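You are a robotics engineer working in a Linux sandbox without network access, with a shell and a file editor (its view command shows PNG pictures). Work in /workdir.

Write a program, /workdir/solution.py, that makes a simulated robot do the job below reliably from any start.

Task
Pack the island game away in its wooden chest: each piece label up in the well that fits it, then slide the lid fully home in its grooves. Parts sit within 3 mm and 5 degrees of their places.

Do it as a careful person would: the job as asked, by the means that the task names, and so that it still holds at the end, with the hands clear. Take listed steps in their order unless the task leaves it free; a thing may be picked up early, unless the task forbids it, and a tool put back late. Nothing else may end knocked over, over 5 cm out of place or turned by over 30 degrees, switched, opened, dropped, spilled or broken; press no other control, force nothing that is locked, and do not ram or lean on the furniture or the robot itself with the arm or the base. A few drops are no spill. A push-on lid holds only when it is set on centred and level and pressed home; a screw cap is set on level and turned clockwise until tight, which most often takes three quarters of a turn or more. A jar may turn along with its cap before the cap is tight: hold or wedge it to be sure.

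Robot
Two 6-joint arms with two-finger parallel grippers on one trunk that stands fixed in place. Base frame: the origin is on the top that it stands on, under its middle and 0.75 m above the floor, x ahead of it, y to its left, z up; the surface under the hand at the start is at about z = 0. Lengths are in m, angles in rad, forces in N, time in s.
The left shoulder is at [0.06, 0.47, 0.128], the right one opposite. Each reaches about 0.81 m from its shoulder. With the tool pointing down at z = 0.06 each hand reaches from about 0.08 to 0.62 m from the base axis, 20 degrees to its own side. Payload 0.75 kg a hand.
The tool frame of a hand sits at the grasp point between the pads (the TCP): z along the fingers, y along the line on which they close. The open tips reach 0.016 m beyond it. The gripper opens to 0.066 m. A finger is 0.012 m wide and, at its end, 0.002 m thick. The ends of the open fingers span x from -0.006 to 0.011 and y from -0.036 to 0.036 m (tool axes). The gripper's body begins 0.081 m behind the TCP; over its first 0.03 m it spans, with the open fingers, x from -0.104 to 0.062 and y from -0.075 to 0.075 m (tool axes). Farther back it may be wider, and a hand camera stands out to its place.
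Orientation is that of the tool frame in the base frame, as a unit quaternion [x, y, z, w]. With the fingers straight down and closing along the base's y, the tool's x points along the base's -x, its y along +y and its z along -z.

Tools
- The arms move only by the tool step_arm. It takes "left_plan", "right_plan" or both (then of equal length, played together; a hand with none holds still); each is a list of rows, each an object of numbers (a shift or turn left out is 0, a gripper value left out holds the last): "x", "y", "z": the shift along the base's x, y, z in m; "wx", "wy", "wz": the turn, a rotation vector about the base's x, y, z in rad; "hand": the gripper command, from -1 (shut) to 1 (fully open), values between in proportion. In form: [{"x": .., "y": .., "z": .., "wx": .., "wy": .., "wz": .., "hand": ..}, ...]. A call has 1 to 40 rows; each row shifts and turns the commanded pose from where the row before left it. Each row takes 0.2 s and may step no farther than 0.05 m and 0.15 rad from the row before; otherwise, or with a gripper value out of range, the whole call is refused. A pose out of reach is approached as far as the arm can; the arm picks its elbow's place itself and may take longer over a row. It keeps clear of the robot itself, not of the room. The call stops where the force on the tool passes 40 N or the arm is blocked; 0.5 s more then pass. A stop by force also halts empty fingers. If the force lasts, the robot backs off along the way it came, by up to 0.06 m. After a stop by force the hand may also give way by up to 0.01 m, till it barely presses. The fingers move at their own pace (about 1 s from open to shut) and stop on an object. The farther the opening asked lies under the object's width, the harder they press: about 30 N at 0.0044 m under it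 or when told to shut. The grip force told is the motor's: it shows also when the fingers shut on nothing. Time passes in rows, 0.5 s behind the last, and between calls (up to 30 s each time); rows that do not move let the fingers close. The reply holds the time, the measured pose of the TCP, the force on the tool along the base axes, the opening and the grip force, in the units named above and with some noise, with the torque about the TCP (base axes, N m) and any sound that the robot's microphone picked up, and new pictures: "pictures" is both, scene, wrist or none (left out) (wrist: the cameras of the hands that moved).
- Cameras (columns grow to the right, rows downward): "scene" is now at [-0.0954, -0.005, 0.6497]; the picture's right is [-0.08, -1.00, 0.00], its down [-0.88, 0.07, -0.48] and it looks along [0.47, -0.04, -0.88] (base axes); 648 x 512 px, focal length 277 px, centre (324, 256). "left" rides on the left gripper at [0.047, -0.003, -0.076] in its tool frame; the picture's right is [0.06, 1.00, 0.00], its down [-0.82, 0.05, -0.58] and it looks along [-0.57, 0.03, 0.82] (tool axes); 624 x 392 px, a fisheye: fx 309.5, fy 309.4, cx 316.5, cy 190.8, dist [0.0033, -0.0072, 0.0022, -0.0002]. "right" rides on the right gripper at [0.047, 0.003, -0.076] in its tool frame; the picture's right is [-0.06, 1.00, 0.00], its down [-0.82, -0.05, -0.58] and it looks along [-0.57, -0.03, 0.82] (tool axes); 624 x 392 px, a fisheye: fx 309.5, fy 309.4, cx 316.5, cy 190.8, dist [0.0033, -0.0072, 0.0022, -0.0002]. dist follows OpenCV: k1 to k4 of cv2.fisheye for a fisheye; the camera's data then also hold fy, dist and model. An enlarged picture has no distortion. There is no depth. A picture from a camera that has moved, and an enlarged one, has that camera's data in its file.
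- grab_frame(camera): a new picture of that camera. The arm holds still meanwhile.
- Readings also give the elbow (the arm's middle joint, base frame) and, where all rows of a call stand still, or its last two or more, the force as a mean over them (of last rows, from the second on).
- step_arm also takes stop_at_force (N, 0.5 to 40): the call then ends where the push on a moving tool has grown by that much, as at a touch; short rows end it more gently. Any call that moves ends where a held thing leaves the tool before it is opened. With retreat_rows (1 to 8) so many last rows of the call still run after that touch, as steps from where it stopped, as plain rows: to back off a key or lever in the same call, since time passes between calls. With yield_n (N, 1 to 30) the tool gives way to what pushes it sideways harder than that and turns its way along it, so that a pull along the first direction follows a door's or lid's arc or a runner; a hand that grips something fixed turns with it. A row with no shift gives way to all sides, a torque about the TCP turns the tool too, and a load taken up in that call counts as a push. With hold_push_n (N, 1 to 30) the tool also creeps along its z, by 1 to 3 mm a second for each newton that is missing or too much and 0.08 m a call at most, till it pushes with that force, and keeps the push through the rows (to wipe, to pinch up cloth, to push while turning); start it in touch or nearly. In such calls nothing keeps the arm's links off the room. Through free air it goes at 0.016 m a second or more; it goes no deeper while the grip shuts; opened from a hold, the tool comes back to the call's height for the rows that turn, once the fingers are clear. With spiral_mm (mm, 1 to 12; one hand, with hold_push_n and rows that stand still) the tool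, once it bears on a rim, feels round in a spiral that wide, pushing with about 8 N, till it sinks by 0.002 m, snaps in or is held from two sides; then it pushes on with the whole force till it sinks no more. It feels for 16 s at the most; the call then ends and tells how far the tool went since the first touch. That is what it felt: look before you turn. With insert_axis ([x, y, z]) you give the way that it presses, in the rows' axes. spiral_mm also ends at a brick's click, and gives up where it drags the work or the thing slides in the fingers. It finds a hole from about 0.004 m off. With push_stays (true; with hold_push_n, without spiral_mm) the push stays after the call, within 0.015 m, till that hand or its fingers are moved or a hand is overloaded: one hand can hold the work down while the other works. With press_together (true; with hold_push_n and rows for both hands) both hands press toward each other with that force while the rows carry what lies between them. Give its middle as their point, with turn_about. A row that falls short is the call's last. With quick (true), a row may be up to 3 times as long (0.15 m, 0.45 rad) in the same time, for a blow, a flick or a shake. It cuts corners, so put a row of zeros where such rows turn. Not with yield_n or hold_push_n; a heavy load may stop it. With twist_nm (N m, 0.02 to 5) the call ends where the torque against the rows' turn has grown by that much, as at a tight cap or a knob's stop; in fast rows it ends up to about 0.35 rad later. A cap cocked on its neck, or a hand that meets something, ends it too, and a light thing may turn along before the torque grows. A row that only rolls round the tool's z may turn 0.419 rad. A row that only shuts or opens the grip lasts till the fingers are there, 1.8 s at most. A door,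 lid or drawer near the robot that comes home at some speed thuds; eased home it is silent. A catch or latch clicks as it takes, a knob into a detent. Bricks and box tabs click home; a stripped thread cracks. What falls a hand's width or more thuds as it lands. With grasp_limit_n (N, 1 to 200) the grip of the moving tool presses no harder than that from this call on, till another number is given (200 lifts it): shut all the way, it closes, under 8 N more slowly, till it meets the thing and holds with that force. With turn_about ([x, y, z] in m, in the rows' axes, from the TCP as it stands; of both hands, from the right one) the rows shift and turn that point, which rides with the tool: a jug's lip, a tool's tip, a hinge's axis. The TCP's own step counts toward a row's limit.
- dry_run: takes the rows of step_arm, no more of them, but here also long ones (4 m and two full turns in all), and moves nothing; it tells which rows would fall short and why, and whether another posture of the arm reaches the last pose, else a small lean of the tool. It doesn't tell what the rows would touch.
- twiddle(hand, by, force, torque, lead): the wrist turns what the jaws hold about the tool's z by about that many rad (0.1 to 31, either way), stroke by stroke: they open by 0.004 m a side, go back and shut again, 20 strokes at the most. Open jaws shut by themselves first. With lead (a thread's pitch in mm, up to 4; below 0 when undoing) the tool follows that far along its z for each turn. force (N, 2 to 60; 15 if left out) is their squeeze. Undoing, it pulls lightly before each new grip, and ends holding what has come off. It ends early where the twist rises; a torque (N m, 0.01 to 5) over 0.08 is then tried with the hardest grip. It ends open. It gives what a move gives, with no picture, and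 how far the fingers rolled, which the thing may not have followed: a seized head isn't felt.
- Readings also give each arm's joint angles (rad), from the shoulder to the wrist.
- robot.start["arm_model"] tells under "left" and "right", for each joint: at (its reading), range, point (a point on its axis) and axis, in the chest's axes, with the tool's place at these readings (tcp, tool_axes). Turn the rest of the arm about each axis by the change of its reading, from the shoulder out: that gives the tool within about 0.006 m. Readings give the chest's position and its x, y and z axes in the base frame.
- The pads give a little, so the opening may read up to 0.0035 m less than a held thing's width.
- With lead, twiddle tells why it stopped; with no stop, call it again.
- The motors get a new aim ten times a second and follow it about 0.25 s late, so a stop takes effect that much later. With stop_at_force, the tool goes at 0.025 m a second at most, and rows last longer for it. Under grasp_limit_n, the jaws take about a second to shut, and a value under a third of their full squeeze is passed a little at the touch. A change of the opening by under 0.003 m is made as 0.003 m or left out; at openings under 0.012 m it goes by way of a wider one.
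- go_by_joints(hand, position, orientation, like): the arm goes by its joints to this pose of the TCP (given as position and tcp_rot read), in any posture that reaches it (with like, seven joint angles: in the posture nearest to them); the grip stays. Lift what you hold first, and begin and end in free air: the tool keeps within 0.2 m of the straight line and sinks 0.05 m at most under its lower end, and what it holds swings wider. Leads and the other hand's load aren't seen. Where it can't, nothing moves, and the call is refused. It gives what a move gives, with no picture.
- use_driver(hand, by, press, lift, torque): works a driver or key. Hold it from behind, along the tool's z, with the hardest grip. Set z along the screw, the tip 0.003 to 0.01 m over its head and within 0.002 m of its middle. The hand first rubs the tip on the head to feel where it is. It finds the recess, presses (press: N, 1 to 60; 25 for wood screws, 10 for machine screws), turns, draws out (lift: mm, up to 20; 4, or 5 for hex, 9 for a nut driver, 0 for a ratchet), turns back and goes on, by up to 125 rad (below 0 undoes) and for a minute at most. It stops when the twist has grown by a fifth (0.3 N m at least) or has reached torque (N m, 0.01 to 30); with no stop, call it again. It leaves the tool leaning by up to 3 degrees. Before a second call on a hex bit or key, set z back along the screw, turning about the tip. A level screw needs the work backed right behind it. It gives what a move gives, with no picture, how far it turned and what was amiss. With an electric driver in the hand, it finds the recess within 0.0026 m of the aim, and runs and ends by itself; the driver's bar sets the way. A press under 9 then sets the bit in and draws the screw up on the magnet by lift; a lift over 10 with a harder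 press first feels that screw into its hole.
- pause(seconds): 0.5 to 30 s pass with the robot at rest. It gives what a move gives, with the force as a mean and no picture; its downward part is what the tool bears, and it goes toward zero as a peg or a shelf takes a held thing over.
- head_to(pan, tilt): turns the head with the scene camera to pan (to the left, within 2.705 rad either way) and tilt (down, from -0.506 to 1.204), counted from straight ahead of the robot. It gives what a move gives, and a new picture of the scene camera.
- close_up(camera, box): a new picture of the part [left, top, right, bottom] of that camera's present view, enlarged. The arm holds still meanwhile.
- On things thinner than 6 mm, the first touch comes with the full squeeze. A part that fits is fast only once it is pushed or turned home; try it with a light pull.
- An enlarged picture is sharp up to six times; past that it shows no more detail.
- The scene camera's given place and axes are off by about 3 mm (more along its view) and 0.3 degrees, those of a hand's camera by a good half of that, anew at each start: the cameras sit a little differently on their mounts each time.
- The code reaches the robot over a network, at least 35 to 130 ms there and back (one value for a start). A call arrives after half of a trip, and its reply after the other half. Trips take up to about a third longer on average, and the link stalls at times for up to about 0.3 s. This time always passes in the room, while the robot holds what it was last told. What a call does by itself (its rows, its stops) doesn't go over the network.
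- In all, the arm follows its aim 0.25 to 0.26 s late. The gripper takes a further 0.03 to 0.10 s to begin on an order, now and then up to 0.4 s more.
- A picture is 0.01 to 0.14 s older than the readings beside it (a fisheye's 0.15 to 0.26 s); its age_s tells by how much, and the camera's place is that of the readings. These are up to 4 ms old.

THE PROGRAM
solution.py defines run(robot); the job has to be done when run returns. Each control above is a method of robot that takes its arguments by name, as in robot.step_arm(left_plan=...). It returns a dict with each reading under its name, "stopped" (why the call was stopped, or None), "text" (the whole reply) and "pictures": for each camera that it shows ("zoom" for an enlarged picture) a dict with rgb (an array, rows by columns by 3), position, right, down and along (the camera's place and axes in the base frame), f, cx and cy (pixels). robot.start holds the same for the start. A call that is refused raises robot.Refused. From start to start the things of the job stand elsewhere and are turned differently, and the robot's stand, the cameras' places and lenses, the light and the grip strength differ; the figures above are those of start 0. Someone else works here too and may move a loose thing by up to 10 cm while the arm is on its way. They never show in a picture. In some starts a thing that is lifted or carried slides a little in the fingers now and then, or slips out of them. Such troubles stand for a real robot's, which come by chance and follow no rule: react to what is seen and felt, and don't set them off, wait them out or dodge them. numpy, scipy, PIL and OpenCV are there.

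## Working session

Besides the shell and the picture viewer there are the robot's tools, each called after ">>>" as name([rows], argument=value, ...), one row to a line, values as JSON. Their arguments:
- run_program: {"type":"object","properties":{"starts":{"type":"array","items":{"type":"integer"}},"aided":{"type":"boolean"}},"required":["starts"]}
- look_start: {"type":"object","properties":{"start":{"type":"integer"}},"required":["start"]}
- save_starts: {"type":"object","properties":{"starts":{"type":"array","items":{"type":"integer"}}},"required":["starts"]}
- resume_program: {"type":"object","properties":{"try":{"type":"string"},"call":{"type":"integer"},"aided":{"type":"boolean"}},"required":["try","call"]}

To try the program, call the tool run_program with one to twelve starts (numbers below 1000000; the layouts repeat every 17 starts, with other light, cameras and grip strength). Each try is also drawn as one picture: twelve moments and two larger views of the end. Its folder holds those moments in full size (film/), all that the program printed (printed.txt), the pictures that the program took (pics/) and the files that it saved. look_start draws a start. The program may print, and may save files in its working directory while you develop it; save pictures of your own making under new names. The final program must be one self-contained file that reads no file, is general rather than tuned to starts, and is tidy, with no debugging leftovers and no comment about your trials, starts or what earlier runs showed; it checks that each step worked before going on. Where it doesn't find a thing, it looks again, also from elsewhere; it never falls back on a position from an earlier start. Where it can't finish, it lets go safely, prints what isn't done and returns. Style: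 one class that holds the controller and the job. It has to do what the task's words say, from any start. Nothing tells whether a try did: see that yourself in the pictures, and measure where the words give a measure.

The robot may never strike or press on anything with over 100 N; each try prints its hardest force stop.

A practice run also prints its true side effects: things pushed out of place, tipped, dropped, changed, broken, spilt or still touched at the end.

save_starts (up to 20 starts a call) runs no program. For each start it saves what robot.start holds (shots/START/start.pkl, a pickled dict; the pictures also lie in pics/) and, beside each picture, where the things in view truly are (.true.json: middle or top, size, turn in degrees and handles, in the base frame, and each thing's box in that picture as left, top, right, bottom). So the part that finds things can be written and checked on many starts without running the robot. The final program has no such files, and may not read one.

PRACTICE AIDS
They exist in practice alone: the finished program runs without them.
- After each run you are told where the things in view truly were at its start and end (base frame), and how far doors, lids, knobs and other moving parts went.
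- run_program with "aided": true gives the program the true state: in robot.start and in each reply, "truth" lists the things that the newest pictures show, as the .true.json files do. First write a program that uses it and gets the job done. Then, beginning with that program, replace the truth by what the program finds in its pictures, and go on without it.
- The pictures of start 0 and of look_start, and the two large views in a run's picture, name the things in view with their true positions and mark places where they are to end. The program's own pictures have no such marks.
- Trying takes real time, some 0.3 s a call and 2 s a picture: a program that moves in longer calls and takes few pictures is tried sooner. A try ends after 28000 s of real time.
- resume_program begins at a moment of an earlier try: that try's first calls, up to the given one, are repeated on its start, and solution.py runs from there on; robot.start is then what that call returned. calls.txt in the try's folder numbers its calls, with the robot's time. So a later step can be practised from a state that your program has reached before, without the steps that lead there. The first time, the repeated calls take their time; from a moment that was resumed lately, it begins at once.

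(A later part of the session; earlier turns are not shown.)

>>> run_program(starts=[17,19,21,24,26,27,28,29,31,32,43,56], aided=true)

```text
start 17: the program ran to its end; ended at 9 s after 11 calls; force stops 0; side effects: none; picture: runs/007_start17/film.png
truly, at the start (base frame, m): wooden game chest middle [0.325, -0.044, 0.032], turned -91.0 degrees; map tile box middle [0.572, 0.059, 0.02], turned -177.0 degrees; dice cup middle [0.159, 0.189, 0.022], turned 34.0 degrees; sand timer middle [0.007, -0.151, 0.022], turned -1.0 degrees; ship box middle [0.343, 0.315, 0.023], turned 171.0 degrees; tide card box middle [0.552, 0.335, 0.022], turned -167.0 degrees; pawn box middle [0.254, 0.191, 0.022], turned -111.0 degrees; coin tin middle [0.252, -0.354, 0.021], turned 16.0 degrees; sliding lid middle [0.413, -0.347, 0.017], turned -70.0 degrees; parts tray middle [0.34, 0.245, 0.006], turned -90.0 degrees; parts tray middle [0.368, -0.363, 0.006], turned -70.0 degrees
truly, at the end (base frame, m): wooden game chest middle [0.325, -0.044, 0.032], turned -91.0 degrees; map tile box middle [0.572, 0.059, 0.02], turned -177.0 degrees; dice cup middle [0.159, 0.189, 0.022], turned 34.0 degrees; sand timer middle [0.007, -0.151, 0.022], turned -1.0 degrees; ship box middle [0.343, 0.315, 0.023], turned 171.0 degrees; tide card box middle [0.552, 0.335, 0.022], turned -167.0 degrees; pawn box middle [0.254, 0.191, 0.022], turned -111.0 degrees; coin tin middle [0.252, -0.354, 0.021], turned 16.0 degrees; sliding lid middle [0.413, -0.347, 0.017], turned -70.0 degrees; folded shorts middle [0.122, -0.751, 0.024], turned -89.0 degrees; orange walking shorts middle [0.397, -0.712, 0.028], its own corners (two of the hem, then the upper outer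 ends) [[0.434, -0.735, 0.001], [0.426, -0.641, 0.001], [0.44, -0.628, 0.044], [0.463, -0.754, 0.011]], the middle of its top edge [0.406, -0.629, 0.051], 22% lying open; folded shorts middle [0.104, -0.766, 0.008], turned -91.0 degrees; parts tray middle [0.368, -0.363, 0.006], turned -70.0 degrees

start 19: the program ran to its end; ended at 10 s after 11 calls; force stops 0; side effects: none; picture: runs/007_start19/film.png
truly, at the start (base frame, m): wooden game chest middle [0.323, -0.03, 0.032], turned -93.0 degrees; map tile box middle [0.313, 0.325, 0.025], turned 38.0 degrees; dice cup middle [0.559, 0.29, 0.022], turned -162.0 degrees; sand timer middle [0.258, -0.439, 0.027], turned 84.0 degrees; ship box middle [0.577, 0.027, 0.018], turned -19.0 degrees; tide card box middle [0.238, 0.436, 0.022], turned 122.0 degrees; pawn box middle [0.128, 0.32, 0.017], turned -87.0 degrees; coin tin middle [0.283, -0.241, 0.021], turned -41.0 degrees; sliding lid middle [0.404, -0.344, 0.017], turned -87.0 degrees; parts tray middle [0.34, 0.245, 0.006], turned -90.0 degrees; parts tray middle [0.356, -0.347, 0.006], turned -87.0 degrees
truly, at the end (base frame, m): wooden game chest middle [0.323, -0.03, 0.032], turned -93.0 degrees; map tile box middle [0.313, 0.325, 0.025], turned 38.0 degrees; dice cup middle [0.559, 0.29, 0.022], turned -162.0 degrees; sand timer middle [0.258, -0.439, 0.027], turned 84.0 degrees; ship box middle [0.577, 0.027, 0.018], turned -19.0 degrees; tide card box middle [0.238, 0.436, 0.022], turned 122.0 degrees; pawn box middle [0.128, 0.32, 0.017], turned -87.0 degrees; coin tin middle [0.283, -0.241, 0.021], turned -41.0 degrees; sliding lid middle [0.404, -0.344, 0.017], turned -87.0 degrees; folded shorts middle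 [0.122, -0.751, 0.024], turned -89.0 degrees; orange walking shorts middle [0.397, -0.712, 0.028], its own corners (two of the hem, then the upper outer ends) [[0.434, -0.735, 0.001], [0.426, -0.641, 0.001], [0.44, -0.628, 0.044], [0.463, -0.754, 0.011]], the middle of its top edge [0.406, -0.629, 0.051], 22% lying open; folded shorts middle [0.104, -0.766, 0.008], turned -91.0 degrees; parts tray middle [0.356, -0.347, 0.006], turned -87.0 degrees

start 21: the program ran to its end; ended at 10 s after 11 calls; force stops 0; side effects: none; picture: runs/007_start21/film.png
truly, at the start (base frame, m): wooden game chest middle [0.309, -0.036, 0.032], turned -94.0 degrees; map tile box middle [0.465, 0.014, 0.02], turned 107.0 degrees; dice cup middle [0.534, 0.331, 0.022], turned 2.0 degrees; sand timer middle [0.228, -0.317, 0.027], turned 91.0 degrees; ship box middle [0.354, 0.175, 0.023], turned -30.0 degrees; tide card box middle [0.224, 0.414, 0.022], turned -103.0 degrees; pawn box middle [0.42, 0.285, 0.022], turned -123.0 degrees; coin tin middle [0.266, -0.432, 0.021], turned 49.0 degrees; sliding lid middle [0.392, -0.347, 0.017], turned -92.0 degrees; parts tray middle [0.34, 0.245, 0.006], turned -90.0 degrees; parts tray middle [0.344, -0.345, 0.006], turned -92.0 degrees
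truly, at the end (base frame, m): wooden game chest middle [0.309, -0.036, 0.032], turned -94.0 degrees; map tile box middle [0.465, 0.014, 0.02], turned 107.0 degrees; dice cup middle [0.534, 0.331, 0.022], turned 2.0 degrees; sand timer middle [0.228, -0.317, 0.027], turned 91.0 degrees; ship box middle [0.354, 0.175, 0.023], turned -30.0 degrees; tide card box middle [0.224, 0.414, 0.022], turned -103.0 degrees; pawn box middle [0.42, 0.285, 0.022], turned -123.0 degrees; coin tin middle [0.266, -0.432, 0.021], turned 49.0 degrees; sliding lid middle [0.392, -0.347, 0.017], turned -92.0 degrees; folded shorts middle [0.122, -0.751, 0.024], turned -89.0 degrees; orange walking shorts middle [0.397, -0.712, 0.028], its own corners (two of the hem, then the upper outer ends) [[0.434, -0.735, 0.001], [0.426, -0.641, 0.001], [0.44, -0.628, 0.044], [0.463, -0.754, 0.011]], the middle of its top edge [0.406, -0.629, 0.051], 22% lying open; folded shorts middle [0.104, -0.766, 0.008], turned -91.0 degrees; parts tray middle [0.344, -0.345, 0.006], turned -92.0 degrees

start 24: the program ran to its end; ended at 10 s after 11 calls; force stops 0; side effects: none; picture: runs/007_start24/film.png
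truly, at the start (base frame, m): wooden game chest middle [0.304, -0.044, 0.032], turned -97.0 degrees; map tile box middle [0.382, 0.343, 0.025], turned -146.0 degrees; dice cup middle [0.305, 0.202, 0.027], turned 89.0 degrees; sand timer middle [0.276, -0.348, 0.027], turned 3.0 degrees; ship box middle [0.608, 0.201, 0.018], turned 50.0 degrees; tide card box middle [0.442, 0.042, 0.022], turned 168.0 degrees; pawn box middle [0.164, 0.278, 0.017], turned 88.0 degrees; coin tin middle [0.296, -0.463, 0.021], turned 98.0 degrees; sliding lid middle [0.393, -0.335, 0.017], turned -82.0 degrees; parts tray middle [0.376, 0.275, 0.006], turned -85.0 degrees; parts tray middle [0.345, -0.342, 0.006], turned -82.0 degrees
truly, at the end (base frame, m): wooden game chest middle [0.304, -0.044, 0.032], turned -97.0 degrees; map tile box middle [0.382, 0.343, 0.025], turned -146.0 degrees; dice cup middle [0.305, 0.202, 0.027], turned 89.0 degrees; sand timer middle [0.276, -0.348, 0.027], turned 3.0 degrees; ship box middle [0.608, 0.201, 0.018], turned 50.0 degrees; tide card box middle [0.442, 0.042, 0.022], turned 168.0 degrees; pawn box middle [0.164, 0.278, 0.017], turned 88.0 degrees; coin tin middle [0.296, -0.463, 0.021], turned 98.0 degrees; sliding lid middle [0.393, -0.335, 0.017], turned -82.0 degrees; folded shorts middle [0.122, -0.751, 0.024], turned -89.0 degrees; orange walking shorts middle [0.397, -0.712, 0.028], its own corners (two of the hem, then the upper outer ends) [[0.434, -0.735, 0.001], [0.426, -0.641, 0.001], [0.44, -0.628, 0.044], [0.463, -0.754, 0.011]], the middle of its top edge [0.406, -0.629, 0.051], 22% lying open; folded shorts middle [0.104, -0.766, 0.008], turned -91.0 degrees; parts tray middle [0.345, -0.342, 0.006], turned -82.0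 degrees

start 26: the program ran to its end; ended at 9 s after 11 calls; force stops 0; side effects: none; picture: runs/007_start26/film.png
truly, at the start (base frame, m): wooden game chest middle [0.355, 0.044, 0.032], turned 93.0 degrees; map tile box middle [0.169, -0.067, 0.02], turned -175.0 degrees; dice cup middle [0.131, 0.087, 0.022], turned 60.0 degrees; sand timer middle [0.506, 0.266, 0.022], turned 53.0 degrees; ship box middle [0.357, -0.208, 0.023], turned 119.0 degrees; tide card box middle [0.185, -0.221, 0.027], turned -121.0 degrees; pawn box middle [0.309, -0.331, 0.022], turned 120.0 degrees; coin tin middle [0.401, 0.43, 0.021], turned 21.0 degrees; sliding lid middle [0.256, 0.349, 0.017], turned 87.0 degrees; parts tray middle [0.304, 0.346, 0.006], turned 87.0 degrees; parts tray middle [0.288, -0.274, 0.006], turned 84.0 degrees
truly, at the end (base frame, m): wooden game chest middle [0.355, 0.044, 0.032], turned 93.0 degrees; map tile box middle [0.169, -0.067, 0.02], turned -175.0 degrees; dice cup middle [0.131, 0.087, 0.022], turned 60.0 degrees; sand timer middle [0.506, 0.266, 0.022], turned 53.0 degrees; ship box middle [0.357, -0.208, 0.023], turned 119.0 degrees; tide card box middle [0.185, -0.221, 0.027], turned -121.0 degrees; pawn box middle [0.309, -0.331, 0.022], turned 120.0 degrees; coin tin middle [0.401, 0.43, 0.021], turned 21.0 degrees; sliding lid middle [0.256, 0.349, 0.017], turned 87.0 degrees; orange walking shorts middle [0.253, 0.712, 0.028], its own corners (two of the hem, then the upper outer ends) [[0.215, 0.735, 0.001], [0.224, 0.641, 0.001], [0.21, 0.628, 0.044], [0.187, 0.754, 0.011]], the middle of its top edge [0.244, 0.629, 0.051], 22% lying open; folded shorts middle [0.527, 0.751, 0.024], turned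 91.0 degrees; folded shorts middle [0.546, 0.766, 0.008], turned 89.0 degrees; parts tray middle [0.304, 0.346, 0.006], turned 87.0 degrees

start 27: the program ran to its end; ended at 11 s after 11 calls; force stops 0; side effects: none; picture: runs/007_start27/film.png
truly, at the start (base frame, m): wooden game chest middle [0.305, -0.04, 0.032], turned -90.0 degrees; map tile box middle [0.568, 0.238, 0.02], turned 135.0 degrees; dice cup middle [0.606, 0.012, 0.022], turned 109.0 degrees; sand timer middle [0.18, -0.094, 0.022], turned 6.0 degrees; ship box middle [0.429, 0.17, 0.023], turned 158.0 degrees; tide card box middle [0.276, 0.165, 0.027], turned 20.0 degrees; pawn box middle [0.499, 0.035, 0.017], turned 3.0 degrees; coin tin middle [0.254, -0.363, 0.021], turned 80.0 degrees; sliding lid middle [0.393, -0.351, 0.017], turned -100.0 degrees; parts tray middle [0.378, 0.244, 0.006], turned -84.0 degrees; parts tray middle [0.346, -0.343, 0.006], turned -100.0 degrees
truly, at the end (base frame, m): wooden game chest middle [0.305, -0.04, 0.032], turned -90.0 degrees; map tile box middle [0.568, 0.238, 0.02], turned 135.0 degrees; dice cup middle [0.606, 0.012, 0.022], turned 109.0 degrees; sand timer middle [0.18, -0.094, 0.022], turned 6.0 degrees; ship box middle [0.429, 0.17, 0.023], turned 158.0 degrees; tide card box middle [0.276, 0.165, 0.027], turned 20.0 degrees; pawn box middle [0.499, 0.035, 0.017], turned 3.0 degrees; coin tin middle [0.254, -0.363, 0.021], turned 80.0 degrees; sliding lid middle [0.393, -0.351, 0.017], turned -100.0 degrees; folded shorts middle [0.122, -0.751, 0.024], turned -89.0 degrees; orange walking shorts middle [0.397, -0.712, 0.028], its own corners (two of the hem, then the upper outer ends) [[0.434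, -0.735, 0.001], [0.426, -0.641, 0.001], [0.44, -0.628, 0.044], [0.463, -0.754, 0.011]], the middle of its top edge [0.406, -0.629, 0.051], 22% lying open; folded shorts middle [0.104, -0.766, 0.008], turned -91.0 degrees; parts tray middle [0.346, -0.343, 0.006], turned -100.0 degrees

start 28: the program ran to its end; ended at 9 s after 11 calls; force stops 0; side effects: none; picture: runs/007_start28/film.png
truly, at the start (base frame, m): wooden game chest middle [0.307, -0.045, 0.032], turned -85.0 degrees; map tile box middle [0.544, 0.363, 0.02], turned 89.0 degrees; dice cup middle [0.563, 0.272, 0.022], turned 143.0 degrees; sand timer middle [0.257, -0.52, 0.022], turned 13.0 degrees; ship box middle [0.561, 0.101, 0.018], turned 69.0 degrees; tide card box middle [0.139, 0.215, 0.022], turned -73.0 degrees; pawn box middle [0.44, 0.263, 0.022], turned -3.0 degrees; coin tin middle [0.12, -0.089, 0.016], turned 44.0 degrees; sliding lid middle [0.388, -0.325, 0.017], turned -90.0 degrees; parts tray middle [0.34, 0.245, 0.006], turned -90.0 degrees; parts tray middle [0.34, -0.325, 0.006], turned -90.0 degrees
truly, at the end (base frame, m): wooden game chest middle [0.307, -0.045, 0.032], turned -85.0 degrees; map tile box middle [0.544, 0.363, 0.02], turned 89.0 degrees; dice cup middle [0.563, 0.272, 0.022], turned 143.0 degrees; sand timer middle [0.257, -0.52, 0.022], turned 13.0 degrees; ship box middle [0.561, 0.101, 0.018], turned 69.0 degrees; tide card box middle [0.139, 0.215, 0.022], turned -73.0 degrees; pawn box middle [0.44, 0.263, 0.022], turned -3.0 degrees; coin tin middle [0.12, -0.089, 0.016], turned 44.0 degrees; sliding lid middle [0.388, -0.325, 0.017], turned -90.0 degrees; folded shorts middle [0.122, -0.751, 0.024],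 turned -89.0 degrees; orange walking shorts middle [0.397, -0.712, 0.028], its own corners (two of the hem, then the upper outer ends) [[0.434, -0.735, 0.001], [0.426, -0.641, 0.001], [0.44, -0.628, 0.044], [0.463, -0.754, 0.011]], the middle of its top edge [0.406, -0.629, 0.051], 22% lying open; folded shorts middle [0.104, -0.766, 0.008], turned -91.0 degrees; parts tray middle [0.34, -0.325, 0.006], turned -90.0 degrees

start 29: the program ran to its end; ended at 10 s after 11 calls; force stops 0; side effects: none; picture: runs/007_start29/film.png
truly, at the start (base frame, m): wooden game chest middle [0.317, -0.036, 0.032], turned -90.0 degrees; map tile box middle [0.47, 0.28, 0.025], turned 18.0 degrees; dice cup middle [0.532, -0.081, 0.022], turned -133.0 degrees; sand timer middle [0.268, -0.32, 0.027], turned -158.0 degrees; ship box middle [0.403, 0.369, 0.023], turned -175.0 degrees; tide card box middle [0.13, 0.329, 0.022], turned 90.0 degrees; pawn box middle [0.5, 0.36, 0.022], turned -116.0 degrees; coin tin middle [0.234, -0.42, 0.021], turned -78.0 degrees; sliding lid middle [0.411, -0.351, 0.017], turned -100.0 degrees; parts tray middle [0.375, 0.28, 0.006], turned -103.0 degrees; parts tray middle [0.363, -0.343, 0.006], turned -100.0 degrees
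truly, at the end (base frame, m): wooden game chest middle [0.317, -0.036, 0.032], turned -90.0 degrees; map tile box middle [0.47, 0.28, 0.025], turned 18.0 degrees; dice cup middle [0.532, -0.081, 0.022], turned -133.0 degrees; sand timer middle [0.268, -0.32, 0.027], turned -158.0 degrees; ship box middle [0.403, 0.369, 0.023], turned -175.0 degrees; tide card box middle [0.13, 0.329, 0.022], turned 90.0 degrees; pawn box middle [0.5, 0.36, 0.022], turned -116.0 degrees; coin tin middle [0.234, -0.42, 0.021], turned -78.0 degrees; sliding lid middle [0.411, -0.351, 0.017], turned -100.0 degrees; folded shorts middle [0.122, -0.751, 0.024], turned -89.0 degrees; orange walking shorts middle [0.397, -0.712, 0.028], its own corners (two of the hem, then the upper outer ends) [[0.434, -0.735, 0.001], [0.426, -0.641, 0.001], [0.44, -0.628, 0.044], [0.463, -0.754, 0.011]], the middle of its top edge [0.406, -0.629, 0.051], 22% lying open; folded shorts middle [0.104, -0.766, 0.008], turned -91.0 degrees; parts tray middle [0.363, -0.343, 0.006], turned -100.0 degrees

start 31: the program ran to its end; ended at 10 s after 11 calls; force stops 0; side effects: none; picture: runs/007_start31/film.png
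truly, at the start (base frame, m): wooden game chest middle [0.281, -0.033, 0.032], turned -85.0 degrees; map tile box middle [0.402, 0.341, 0.025], turned -141.0 degrees; dice cup middle [0.458, 0.161, 0.027], turned 12.0 degrees; sand timer middle [0.066, -0.112, 0.022], turned 84.0 degrees; ship box middle [0.552, 0.096, 0.018], turned 151.0 degrees; tide card box middle [0.547, 0.287, 0.022], turned 177.0 degrees; pawn box middle [0.311, 0.309, 0.022], turned 65.0 degrees; coin tin middle [0.254, -0.276, 0.021], turned -101.0 degrees; sliding lid middle [0.41, -0.357, 0.017], turned -104.0 degrees; parts tray middle [0.333, 0.257, 0.006], turned -86.0 degrees; parts tray middle [0.363, -0.345, 0.006], turned -104.0 degrees
truly, at the end (base frame, m): wooden game chest middle [0.281, -0.033, 0.032], turned -85.0 degrees; map tile box middle [0.402, 0.341, 0.025], turned -141.0 degrees; dice cup middle [0.458, 0.161, 0.027], turned 12.0 degrees; sand timer middle [0.066, -0.112, 0.022], turned 84.0 degrees; ship box middle [0.552, 0.096, 0.018], turned 151.0 degrees; tide card box middle [0.547, 0.287, 0.022], turned 177.0 degrees; pawn box middle [0.311, 0.309, 0.022], turned 65.0 degrees; coin tin middle [0.254, -0.276, 0.021], turned -101.0 degrees; sliding lid middle [0.41, -0.357, 0.017], turned -104.0 degrees; folded shorts middle [0.122, -0.751, 0.024], turned -89.0 degrees; orange walking shorts middle [0.397, -0.712, 0.028], its own corners (two of the hem, then the upper outer ends) [[0.434, -0.735, 0.001], [0.426, -0.641, 0.001], [0.44, -0.628, 0.044], [0.463, -0.754, 0.011]], the middle of its top edge [0.406, -0.629, 0.051], 22% lying open; folded shorts middle [0.104, -0.765, 0.008], turned -91.0 degrees; parts tray middle [0.363, -0.345, 0.006],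 turned -104.0 degrees

start 32: the program ran to its end; ended at 10 s after 11 calls; force stops 0; side effects: none; picture: runs/007_start32/film.png
truly, at the start (base frame, m): wooden game chest middle [0.315, -0.026, 0.032], turned -88.0 degrees; map tile box middle [0.439, 0.277, 0.025], turned 80.0 degrees; dice cup middle [0.595, 0.054, 0.022], turned -43.0 degrees; sand timer middle [0.188, -0.101, 0.022], turned 63.0 degrees; ship box middle [0.125, 0.204, 0.018], turned -39.0 degrees; tide card box middle [0.256, 0.225, 0.027], turned -53.0 degrees; pawn box middle [0.362, 0.163, 0.022], turned 3.0 degrees; coin tin middle [0.259, -0.331, 0.021], turned -77.0 degrees; sliding lid middle [0.42, -0.35, 0.017], turned -78.0 degrees; parts tray middle [0.373, 0.269, 0.006], turned -102.0 degrees; parts tray middle [0.373, -0.36, 0.006], turned -78.0 degrees
truly, at the end (base frame, m): wooden game chest middle [0.315, -0.026, 0.032], turned -88.0 degrees; map tile box middle [0.439, 0.277, 0.025], turned 80.0 degrees; dice cup middle [0.595, 0.054, 0.022], turned -43.0 degrees; sand timer middle [0.188, -0.101, 0.022], turned 63.0 degrees; ship box middle [0.125, 0.204, 0.018], turned -39.0 degrees; tide card box middle [0.256, 0.225, 0.027], turned -53.0 degrees; pawn box middle [0.362, 0.163, 0.022], turned 3.0 degrees; coin tin middle [0.259, -0.331, 0.021], turned -77.0 degrees; sliding lid middle [0.42, -0.35, 0.017], turned -78.0 degrees; folded shorts middle [0.122, -0.751, 0.024], turned -89.0 degrees; orange walking shorts middle [0.397, -0.712, 0.028], its own corners (two of the hem, then the upper outer ends) [[0.434, -0.735, 0.001], [0.426, -0.641, 0.001], [0.44, -0.628, 0.044], [0.463, -0.754, 0.011]], the middle of its top edge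 [0.406, -0.629, 0.051], 22% lying open; folded shorts middle [0.104, -0.766, 0.008], turned -91.0 degrees; parts tray middle [0.373, -0.36, 0.006], turned -78.0 degrees

start 43: the program ran to its end; ended at 9 s after 11 calls; force stops 0; side effects: none; picture: runs/007_start43/film.png
truly, at the start (base frame, m): wooden game chest middle [0.355, 0.044, 0.032], turned 93.0 degrees; map tile box middle [0.169, -0.067, 0.02], turned -175.0 degrees; dice cup middle [0.131, 0.087, 0.022], turned 60.0 degrees; sand timer middle [0.506, 0.266, 0.022], turned 53.0 degrees; ship box middle [0.357, -0.208, 0.023], turned 119.0 degrees; tide card box middle [0.185, -0.221, 0.027], turned -121.0 degrees; pawn box middle [0.309, -0.331, 0.022], turned 120.0 degrees; coin tin middle [0.401, 0.43, 0.021], turned 21.0 degrees; sliding lid middle [0.256, 0.349, 0.017], turned 87.0 degrees; parts tray middle [0.288, -0.274, 0.006], turned 84.0 degrees; parts tray middle [0.304, 0.346, 0.006], turned 87.0 degrees
truly, at the end (base frame, m): wooden game chest middle [0.355, 0.044, 0.032], turned 93.0 degrees; map tile box middle [0.169, -0.067, 0.02], turned -175.0 degrees; dice cup middle [0.131, 0.087, 0.022], turned 60.0 degrees; sand timer middle [0.506, 0.266, 0.022], turned 53.0 degrees; ship box middle [0.357, -0.208, 0.023], turned 119.0 degrees; tide card box middle [0.185, -0.221, 0.027], turned -121.0 degrees; pawn box middle [0.309, -0.331, 0.022], turned 120.0 degrees; coin tin middle [0.401, 0.43, 0.021], turned 21.0 degrees; sliding lid middle [0.256, 0.349, 0.017], turned 87.0 degrees; orange walking shorts middle [0.253, 0.712, 0.028], its own corners (two of the hem, then the upper outer ends) [[0.216, 0.735, 0.001], [0.224, 0.641, 0.001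], [0.21, 0.628, 0.044], [0.187, 0.754, 0.011]], the middle of its top edge [0.244, 0.629, 0.051], 22% lying open; folded shorts middle [0.528, 0.751, 0.024], turned 91.0 degrees; folded shorts middle [0.546, 0.765, 0.008], turned 89.0 degrees; parts tray middle [0.304, 0.346, 0.006], turned 87.0 degrees

start 56: the program ran to its end; ended at 10 s after 11 calls; force stops 0; side effects: none; picture: runs/007_start56/film.png
truly, at the start (base frame, m): wooden game chest middle [0.285, -0.025, 0.032], turned -88.0 degrees; map tile box middle [0.434, 0.255, 0.025], turned -9.0 degrees; dice cup middle [0.541, -0.017, 0.022], turned -127.0 degrees; sand timer middle [0.044, -0.123, 0.022], turned -82.0 degrees; ship box middle [0.2, 0.285, 0.018], turned -23.0 degrees; tide card box middle [0.384, 0.201, 0.027], turned 110.0 degrees; pawn box middle [0.369, 0.342, 0.022], turned 9.0 degrees; coin tin middle [0.297, -0.417, 0.021], turned -23.0 degrees; sliding lid middle [0.418, -0.348, 0.017], turned -83.0 degrees; parts tray middle [0.372, 0.281, 0.006], turned -104.0 degrees; parts tray middle [0.37, -0.354, 0.006], turned -83.0 degrees
truly, at the end (base frame, m): wooden game chest middle [0.285, -0.025, 0.032], turned -88.0 degrees; map tile box middle [0.434, 0.255, 0.025], turned -9.0 degrees; dice cup middle [0.541, -0.017, 0.022], turned -127.0 degrees; sand timer middle [0.044, -0.123, 0.022], turned -82.0 degrees; ship box middle [0.2, 0.285, 0.018], turned -23.0 degrees; tide card box middle [0.384, 0.201, 0.027], turned 110.0 degrees; pawn box middle [0.369, 0.342, 0.022], turned 9.0 degrees; coin tin middle [0.297, -0.417, 0.021], turned -23.0 degrees; sliding lid middle [0.418, -0.348, 0.017], turned -83.0 degrees; folded shorts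 middle [0.122, -0.751, 0.024], turned -89.0 degrees; orange walking shorts middle [0.397, -0.712, 0.028], its own corners (two of the hem, then the upper outer ends) [[0.434, -0.735, 0.001], [0.426, -0.641, 0.001], [0.44, -0.628, 0.044], [0.463, -0.754, 0.011]], the middle of its top edge [0.406, -0.629, 0.051], 22% lying open; folded shorts middle [0.104, -0.766, 0.008], turned -91.0 degrees; parts tray middle [0.37, -0.354, 0.006], turned -83.0 degrees
```

```bash
cd /workdir; ls; ls work; ls runs; wc -l work/*.py; cat work/geo.py work/vis0.py
```

```text
pics
runs
shots
solution.py
start0
work
a.png
an3.py
an4.py
an5.py
an6.py
an7.py
b.png
c.png
calchest.py
chest.pkl
chest0.py
exp2.py
exp3.py
exp4.py
exp5.py
exp_head.py
fitcmd.py
geo.py
kin0.py
m0.png
m1.png
m2.png
mont.py
vis0.py
002_start1
003_start0
004_start0
005_start1
006_start1
007_start17
007_start19
007_start21
007_start24
007_start26
007_start27
007_start28
007_start29
007_start31
007_start32
007_start43
007_start56
   16 work/an3.py
   15 work/an4.py
   10 work/an5.py
   11 work/an6.py
   30 work/an7.py
   99 work/calchest.py
   17 work/chest0.py
   43 work/exp2.py
   32 work/exp3.py
   20 work/exp4.py
   15 work/exp5.py
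   29 work/exp_head.py
   19 work/fitcmd.py
   33 work/geo.py
   16 work/kin0.py
   11 work/mont.py
   53 work/vis0.py
  469 total
import numpy as np, cv2
from scipy.spatial.transform import Rotation as Rot
DOWN=Rot.from_matrix(np.diag([-1,1,-1.]))
def ori(yaw,pitch=0,roll=0): return Rot.from_euler('z',yaw,degrees=True)*Rot.from_euler('y',pitch,degrees=True)*Rot.from_euler('x',roll,degrees=True)*DOWN
def proj(pic,P):
    d=np.atleast_2d(P)-pic['position']; x,y,z=d@pic['right'],d@pic['down'],d@pic['along']
    if pic.get('model')=='fisheye':
        r=np.hypot(x,y)+1e-12; th=np.arctan2(r,z); k=pic['dist']
        td=th*(1+k[0]*th**2+k[1]*th**4+k[2]*th**6+k[3]*th**8)
        return np.c_[pic['cx']+pic['f']*td*x/r,pic['cy']+pic['fy']*td*y/r]
    return np.c_[pic['cx']+pic['f']*x/z, pic['cy']+pic['f']*y/z]
def rz(a): c,s=np.cos(a),np.sin(a); return np.array([[c,-s,0],[s,c,0],[0,0,1.]])
def ry(a): c,s=np.cos(a),np.sin(a); return np.array([[c,0,s],[0,1.,0],[-s,0,c]])
SH={'left':np.array([0.06,0.47,0.128]),'right':np.array([0.06,-0.47,0.128])}
UP=np.array([0.05955,0,0.3]); FORE=0.3; HAND=0.1998
def fk(h,q):
    R1=rz(q[0])@ry(q[1]); R2=R1@ry(q[2]); R=R2@rz(q[3])@ry(q[4])@rz(q[5])
    return SH[h]+R1@UP+FORE*R2[:,2]+HAND*R[:,2],R
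def ik(h,p,R):
    w=p-HAND*R[:,2]-SH[h]; a0=np.arctan2(w[1],w[0]); r=np.hypot(w[0],w[1]); d=np.hypot(r,w[2]); L=np.linalg.norm(UP); off=np.arctan2(UP[0],UP[2])
    c=(d*d-L*L-FORE**2)/(2*L*FORE)
    if abs(c)>1: return None
    b=np.arccos(c); a1=np.arctan2(r,w[2])-np.arctan2(FORE*np.sin(b),L+FORE*c)-off; a2=b+off
    M=(rz(a0)@ry(a1+a2)).T@R
    return np.array([a0,a1,a2,np.arctan2(M[1,2],M[0,2]),np.arccos(np.clip(M[2,2],-1,1)),np.arctan2(M[2,1],-M[2,0])])
def qread(h,r):
    q=np.array(r[h+'_joint angles'])[[0,1,3,4,5,6]]
    return q*([-1,1,1,-1,1,-1] if h=='left' else 1)
def jac(h,q):
    R0=rz(q[0]); R1=R0@ry(q[1]); R2=R1@ry(q[2]); R3=R2@rz(q[3]); R=R3@ry(q[4])
    e=SH[h]+R1@UP; w=e+FORE*R2[:,2]; p=w+HAND*R[:,2]
    A=np.array([[0,0,1.],R0[:,1],R0[:,1],R2[:,2],R3[:,1],R[:,2]]); O=np.array([SH[h],SH[h],e,w,w,w])
    return np.r_[np.cross(A,p-O).T,A.T]
import numpy as np, cv2
from scipy.spatial.transform import Rotation
from scipy.spatial import ConvexHull
MM=1e-3
def pose(R=np.eye(3),p=(0,0,0)):
    T=np.eye(4); T[:3,:3]=R; T[:3,3]=p; return T
def inv(T): return pose(T[:3,:3].T,-T[:3,:3].T@T[:3,3])
def apply(T,P): return np.asarray(P)@T[:3,:3].T+T[:3,3]
def twist(v): return pose(Rotation.from_rotvec(v[3:]).as_matrix(),v[:3])
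def untwist(T): return np.r_[T[:3,3],Rotation.from_matrix(T[:3,:3]).as_rotvec()]
class View:
    def __init__(s,pic):
        s.pic=pic; s.rgb=pic['rgb'].astype(np.float32)
        s.pose=pose(Rotation.from_matrix(np.array([pic['right'],pic['down'],pic['along']]).T).as_matrix(),pic['position'])
        s.fish=pic.get('model')=='fisheye'
    def pixels(s,P):
        c=s.pic; x,y,z=P[...,0],P[...,1],P[...,2]
        if s.fish:
            r=np.hypot(x,y)+1e-9; t=np.arctan2(r,z); k=c['dist']; t2=t*t
            g=t*(1+t2*(k[0]+t2*(k[1]+t2*(k[2]+t2*k[3]))))/r
        else: g=1/np.maximum(z,1e-3)
        return np.stack([c['cx']+c['f']*g*x,c['cy']+c.get('fy',c['f'])*g*y],-1)
    def rays(s,uv):
        c=s.pic; uv=np.atleast_2d(uv).astype(float); x=(uv[:,0]-c['cx'])/c['f']; y=(uv[:,1]-c['cy'])/c.get('fy',c['f'])
        if s.fish:
            td=np.hypot(x,y); t=td.copy(); k=c['dist']
            for i in range(6): t2=t*t; t=td/(1+t2*(k[0]+t2*(k[1]+t2*(k[2]+t2*k[3]))))
            return np.c_[np.sin(t)*x/td,np.sin(t)*y/td,np.cos(t)]
        d=np.c_[x,y,np.ones(len(x))]; return d/np.linalg.norm(d,axis=1)[:,None]
    def sample(s,uv):
        return cv2.remap(s.rgb,uv[...,0].astype(np.float32),uv[...,1].astype(np.float32),cv2.INTER_CUBIC,borderMode=cv2.BORDER_REPLICATE)
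def box(x0,x1,y0,y1,z0,z1):
    return np.array([[1,0,0,-x1],[-1,0,0,x0],[0,1,0,-y1],[0,-1,0,y0],[0,0,1,-z1],[0,0,-1,z0]],float)
def hidden(eye,P,solids,shrink=0.0003):
    out=np.zeros(len(P),bool)
    for H in solids:
        a=H[:,:3]@eye+H[:,3]+shrink; b=(P-eye)@H[:,:3].T
        with np.errstate(divide='ignore',invalid='ignore'): t=-a/b
        t0=np.where(b<0,t,0).max(1); t1=np.where(b>0,t,1).min(1)
        out|=np.maximum(t0,0)<np.minimum(t1,1)
    return out
def measure(view,Tco,P,D,reach,W=None,S=None):
    """strongest colour edge near each point; returns pixel normal, target offset, strength"""
    uv=view.pixels(apply(Tco,P)); t=view.pixels(apply(Tco,P+D*1e-4))-uv; t/=np.linalg.norm(t,axis=1)[:,None]+1e-12
    n=np.c_[-t[:,1],t[:,0]]
    o=np.arange(-reach-1,reach+1.01,0.5)
    prof=sum(view.sample(uv[:,None]+n[:,None]*o[None,:,None]+k*t[:,None]) for k in (-1.,0,1.))/3
    g=np.linalg.norm(prof[:,2:]-prof[:,:-2],axis=2); o=o[1:-1]
    pk=(g[:,1:-1]>=g[:,2:])&(g[:,1:-1]>g[:,:-2])
    sc=pk*np.sqrt(g[:,1:-1])*np.exp(-0.5*(o[1:-1]/(reach*0.7))**2)
    k=sc.argmax(1)+1; i=np.arange(len(P)); a,b,c=g[i,k-1],g[i,k],g[i,k+1]
    d=o[k]+0.25*(a-c)/np.minimum(a-2*b+c,-1e-6)
    return n,uv+n*d[:,None],b*(sc.max(1)>0)
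```

```bash
cd /workdir; cat work/exp_head.py work/exp5.py work/chest0.py work/mont.py; ls runs/007_start17 runs/007_start17/pics
```

```text
import pickle, time
LOG=[]
class X:
    def __init__(s,robot):
        s.robot=robot; s.r=robot.start; s.pic=dict(robot.start['pictures'])
        s.cmd={h:(np.array(robot.start[h+'_position']),Rot.from_quat(robot.start[h+'_tcp_rot'])) for h in ('left','right')}
        s.keep('start',robot.start)
    def keep(s,tag,r):
        r=dict(r); r['cmd']={h:(v[0].copy(),v[1].as_quat()) for h,v in s.cmd.items()}
        LOG.append((tag,r))
        if 'left_position' in r: s.r=r
        s.pic.update(r.get('pictures',{}))
        if r['stopped']: print(tag,'STOPPED',r['text'])
        return r
    def go(s,h,p,R,pics='none',hand=None,still=2,tag='go',step=0.04,**kw):
        p0,R0=s.cmd[h]; dp=np.array(p)-p0; w=(R*R0.inv()).as_rotvec()
        n=int(max(1,np.ceil(np.linalg.norm(dp)/step),np.ceil(np.linalg.norm(w)/0.14)))
        rows=[dict(x=dp[0]/n,y=dp[1]/n,z=dp[2]/n,wx=w[0]/n,wy=w[1]/n,wz=w[2]/n) for i in range(n)]+[dict(x=0.) for i in range(still)]
        if hand is not None: rows[0]['hand']=hand
        s.cmd[h]=(np.array(p,float),R)
        return s.keep(tag,s.robot.step_arm(**{h+'_plan':rows},pictures=pics,**kw))
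    def zoom(s,cam,P,w,tag='zoom'):
        u,v=proj(s.pic[cam],P)[0]; H,W=s.pic[cam]['rgb'].shape[:2]
        hh=w*(0.79 if cam=='scene' else 1)
        u=np.clip(u,w,W-w); v=np.clip(v,hh,H-hh)
        return s.keep(tag,s.robot.close_up(camera=cam,box=[int(u-w),int(v-hh),int(u+w),int(v+hh)]))
def frame(t):
    R=Rot.from_euler('z',t['yaw'],degrees=True); c=np.array(t['centre'])*[1,1,0]
    return lambda p: c+R.apply(p)
def run(robot):
    x=X(robot)
    try:
        x.keep('head',robot.head_to(pan=0.0,tilt=1.0))
        for h,s in (('left',1),('right',-1)):
            x.go(h,[0.34,s*0.4,0.25],ori(0),still=0)
            x.go(h,[0.24,s*0.66,0.25],ori(s*45),'scene' if s<0 else 'none',still=0)
        pic=x.pic['scene']
        for cx in (0.14,0.50):
            for cy in (0.36,0.0,-0.36):
                uv=proj(pic,[[cx+a*0.23,cy+b*0.23,z] for a in (-1,1) for b in (-1,1) for z in (0,0.05)])
                lo=np.maximum(uv.min(0),0); hi=np.minimum(uv.max(0),[648,512])
                x.keep('tile',robot.close_up(camera='scene',box=[int(lo[0]),int(lo[1]),int(hi[0]),int(hi[1])]))
    finally:
        pickle.dump([(t,r) for t,r in LOG if t not in ('head','start')]+[('truth',robot.start['truth'])],open('log.pkl','wb'))
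import pickle
from vis0 import *
src=open('calchest.py').read()
exec(src[src.index('def seg'):src.index('fish=View')])
exec(src[src.index('def coarse'):src.index('P,D,K=model(par)\nTs')])
par=dict(map=[-50,37,85.6,45.6],ship=[-72,-33,37.6,55.6],tide=[-26,-31,22.6,63.6],pawn=[21,-34,41.6,41.6],coin=[73,-34,35.6],dice=[70,36,47.6],timer=[20,38,25.6],ins=[20.],floor=[6.],inner=[105.3,75.],sill=[52.7],lip=[75.,105.])
P,D,K=model(par)
def fit(pic,T0=None,TC=None):
    v=View(pic); v.fingers=fm>0
    T=coarse(v,inv(v.pose)@TC,P,D,K) if T0 is None else T0
    for reach in (8,6,4,3,2,2):
        ok=visible(v,T,P,K,par); n,tg,st=measure(v,T,P[ok],D[ok],reach); m=st>4; Q=P[ok][m]; n=n[m]; tg=tg[m]
        for k in range(3):
            f=lambda x:((v.pixels(apply(T@twist(x),Q))-tg)*n).sum(1)
            r=f(np.zeros(6)); J=np.array([(f(e*1e-5)-r)/1e-5 for e in np.eye(6)]).T; w=1/(1+(r/(reach/6))**2)
            T=T@twist(-np.linalg.solve(J.T@(J*w[:,None]),J.T@(w*r)))
    return T,np.median(abs(r))
import sys,cv2,numpy as np
def mont(ims,cols,out,scale=1.0):
    h=max(i.shape[0] for i in ims); w=max(i.shape[1] for i in ims)
    rows=-(-len(ims)//cols)
    M=np.zeros((rows*h,cols*w,3),np.uint8)
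    for k,i in enumerate(ims):
        M[k//cols*h:k//cols*h+i.shape[0],k%cols*w:k%cols*w+i.shape[1]]=i
    if scale!=1: M=cv2.resize(M,None,fx=scale,fy=scale,interpolation=cv2.INTER_AREA)
    cv2.imwrite(out,M)
if __name__=='__main__':
    mont([cv2.imread(f) for f in sys.argv[4:]],int(sys.argv[2]),sys.argv[1],float(sys.argv[3]))
runs/007_start17:
calls.txt
film
film.png
log.pkl
pics
printed.txt
solution.py

runs/007_start17/pics:
000_left.json
000_left.png
000_right.json
000_right.png
000_scene.json
000_scene.png
001_scene.json
001_scene.png
006_scene.json
006_scene.png
007_zoom.json
007_zoom.png
008_zoom.json
008_zoom.png
009_zoom.json
009_zoom.png
010_zoom.json
010_zoom.png
011_zoom.json
011_zoom.png
012_zoom.json
012_zoom.png
```

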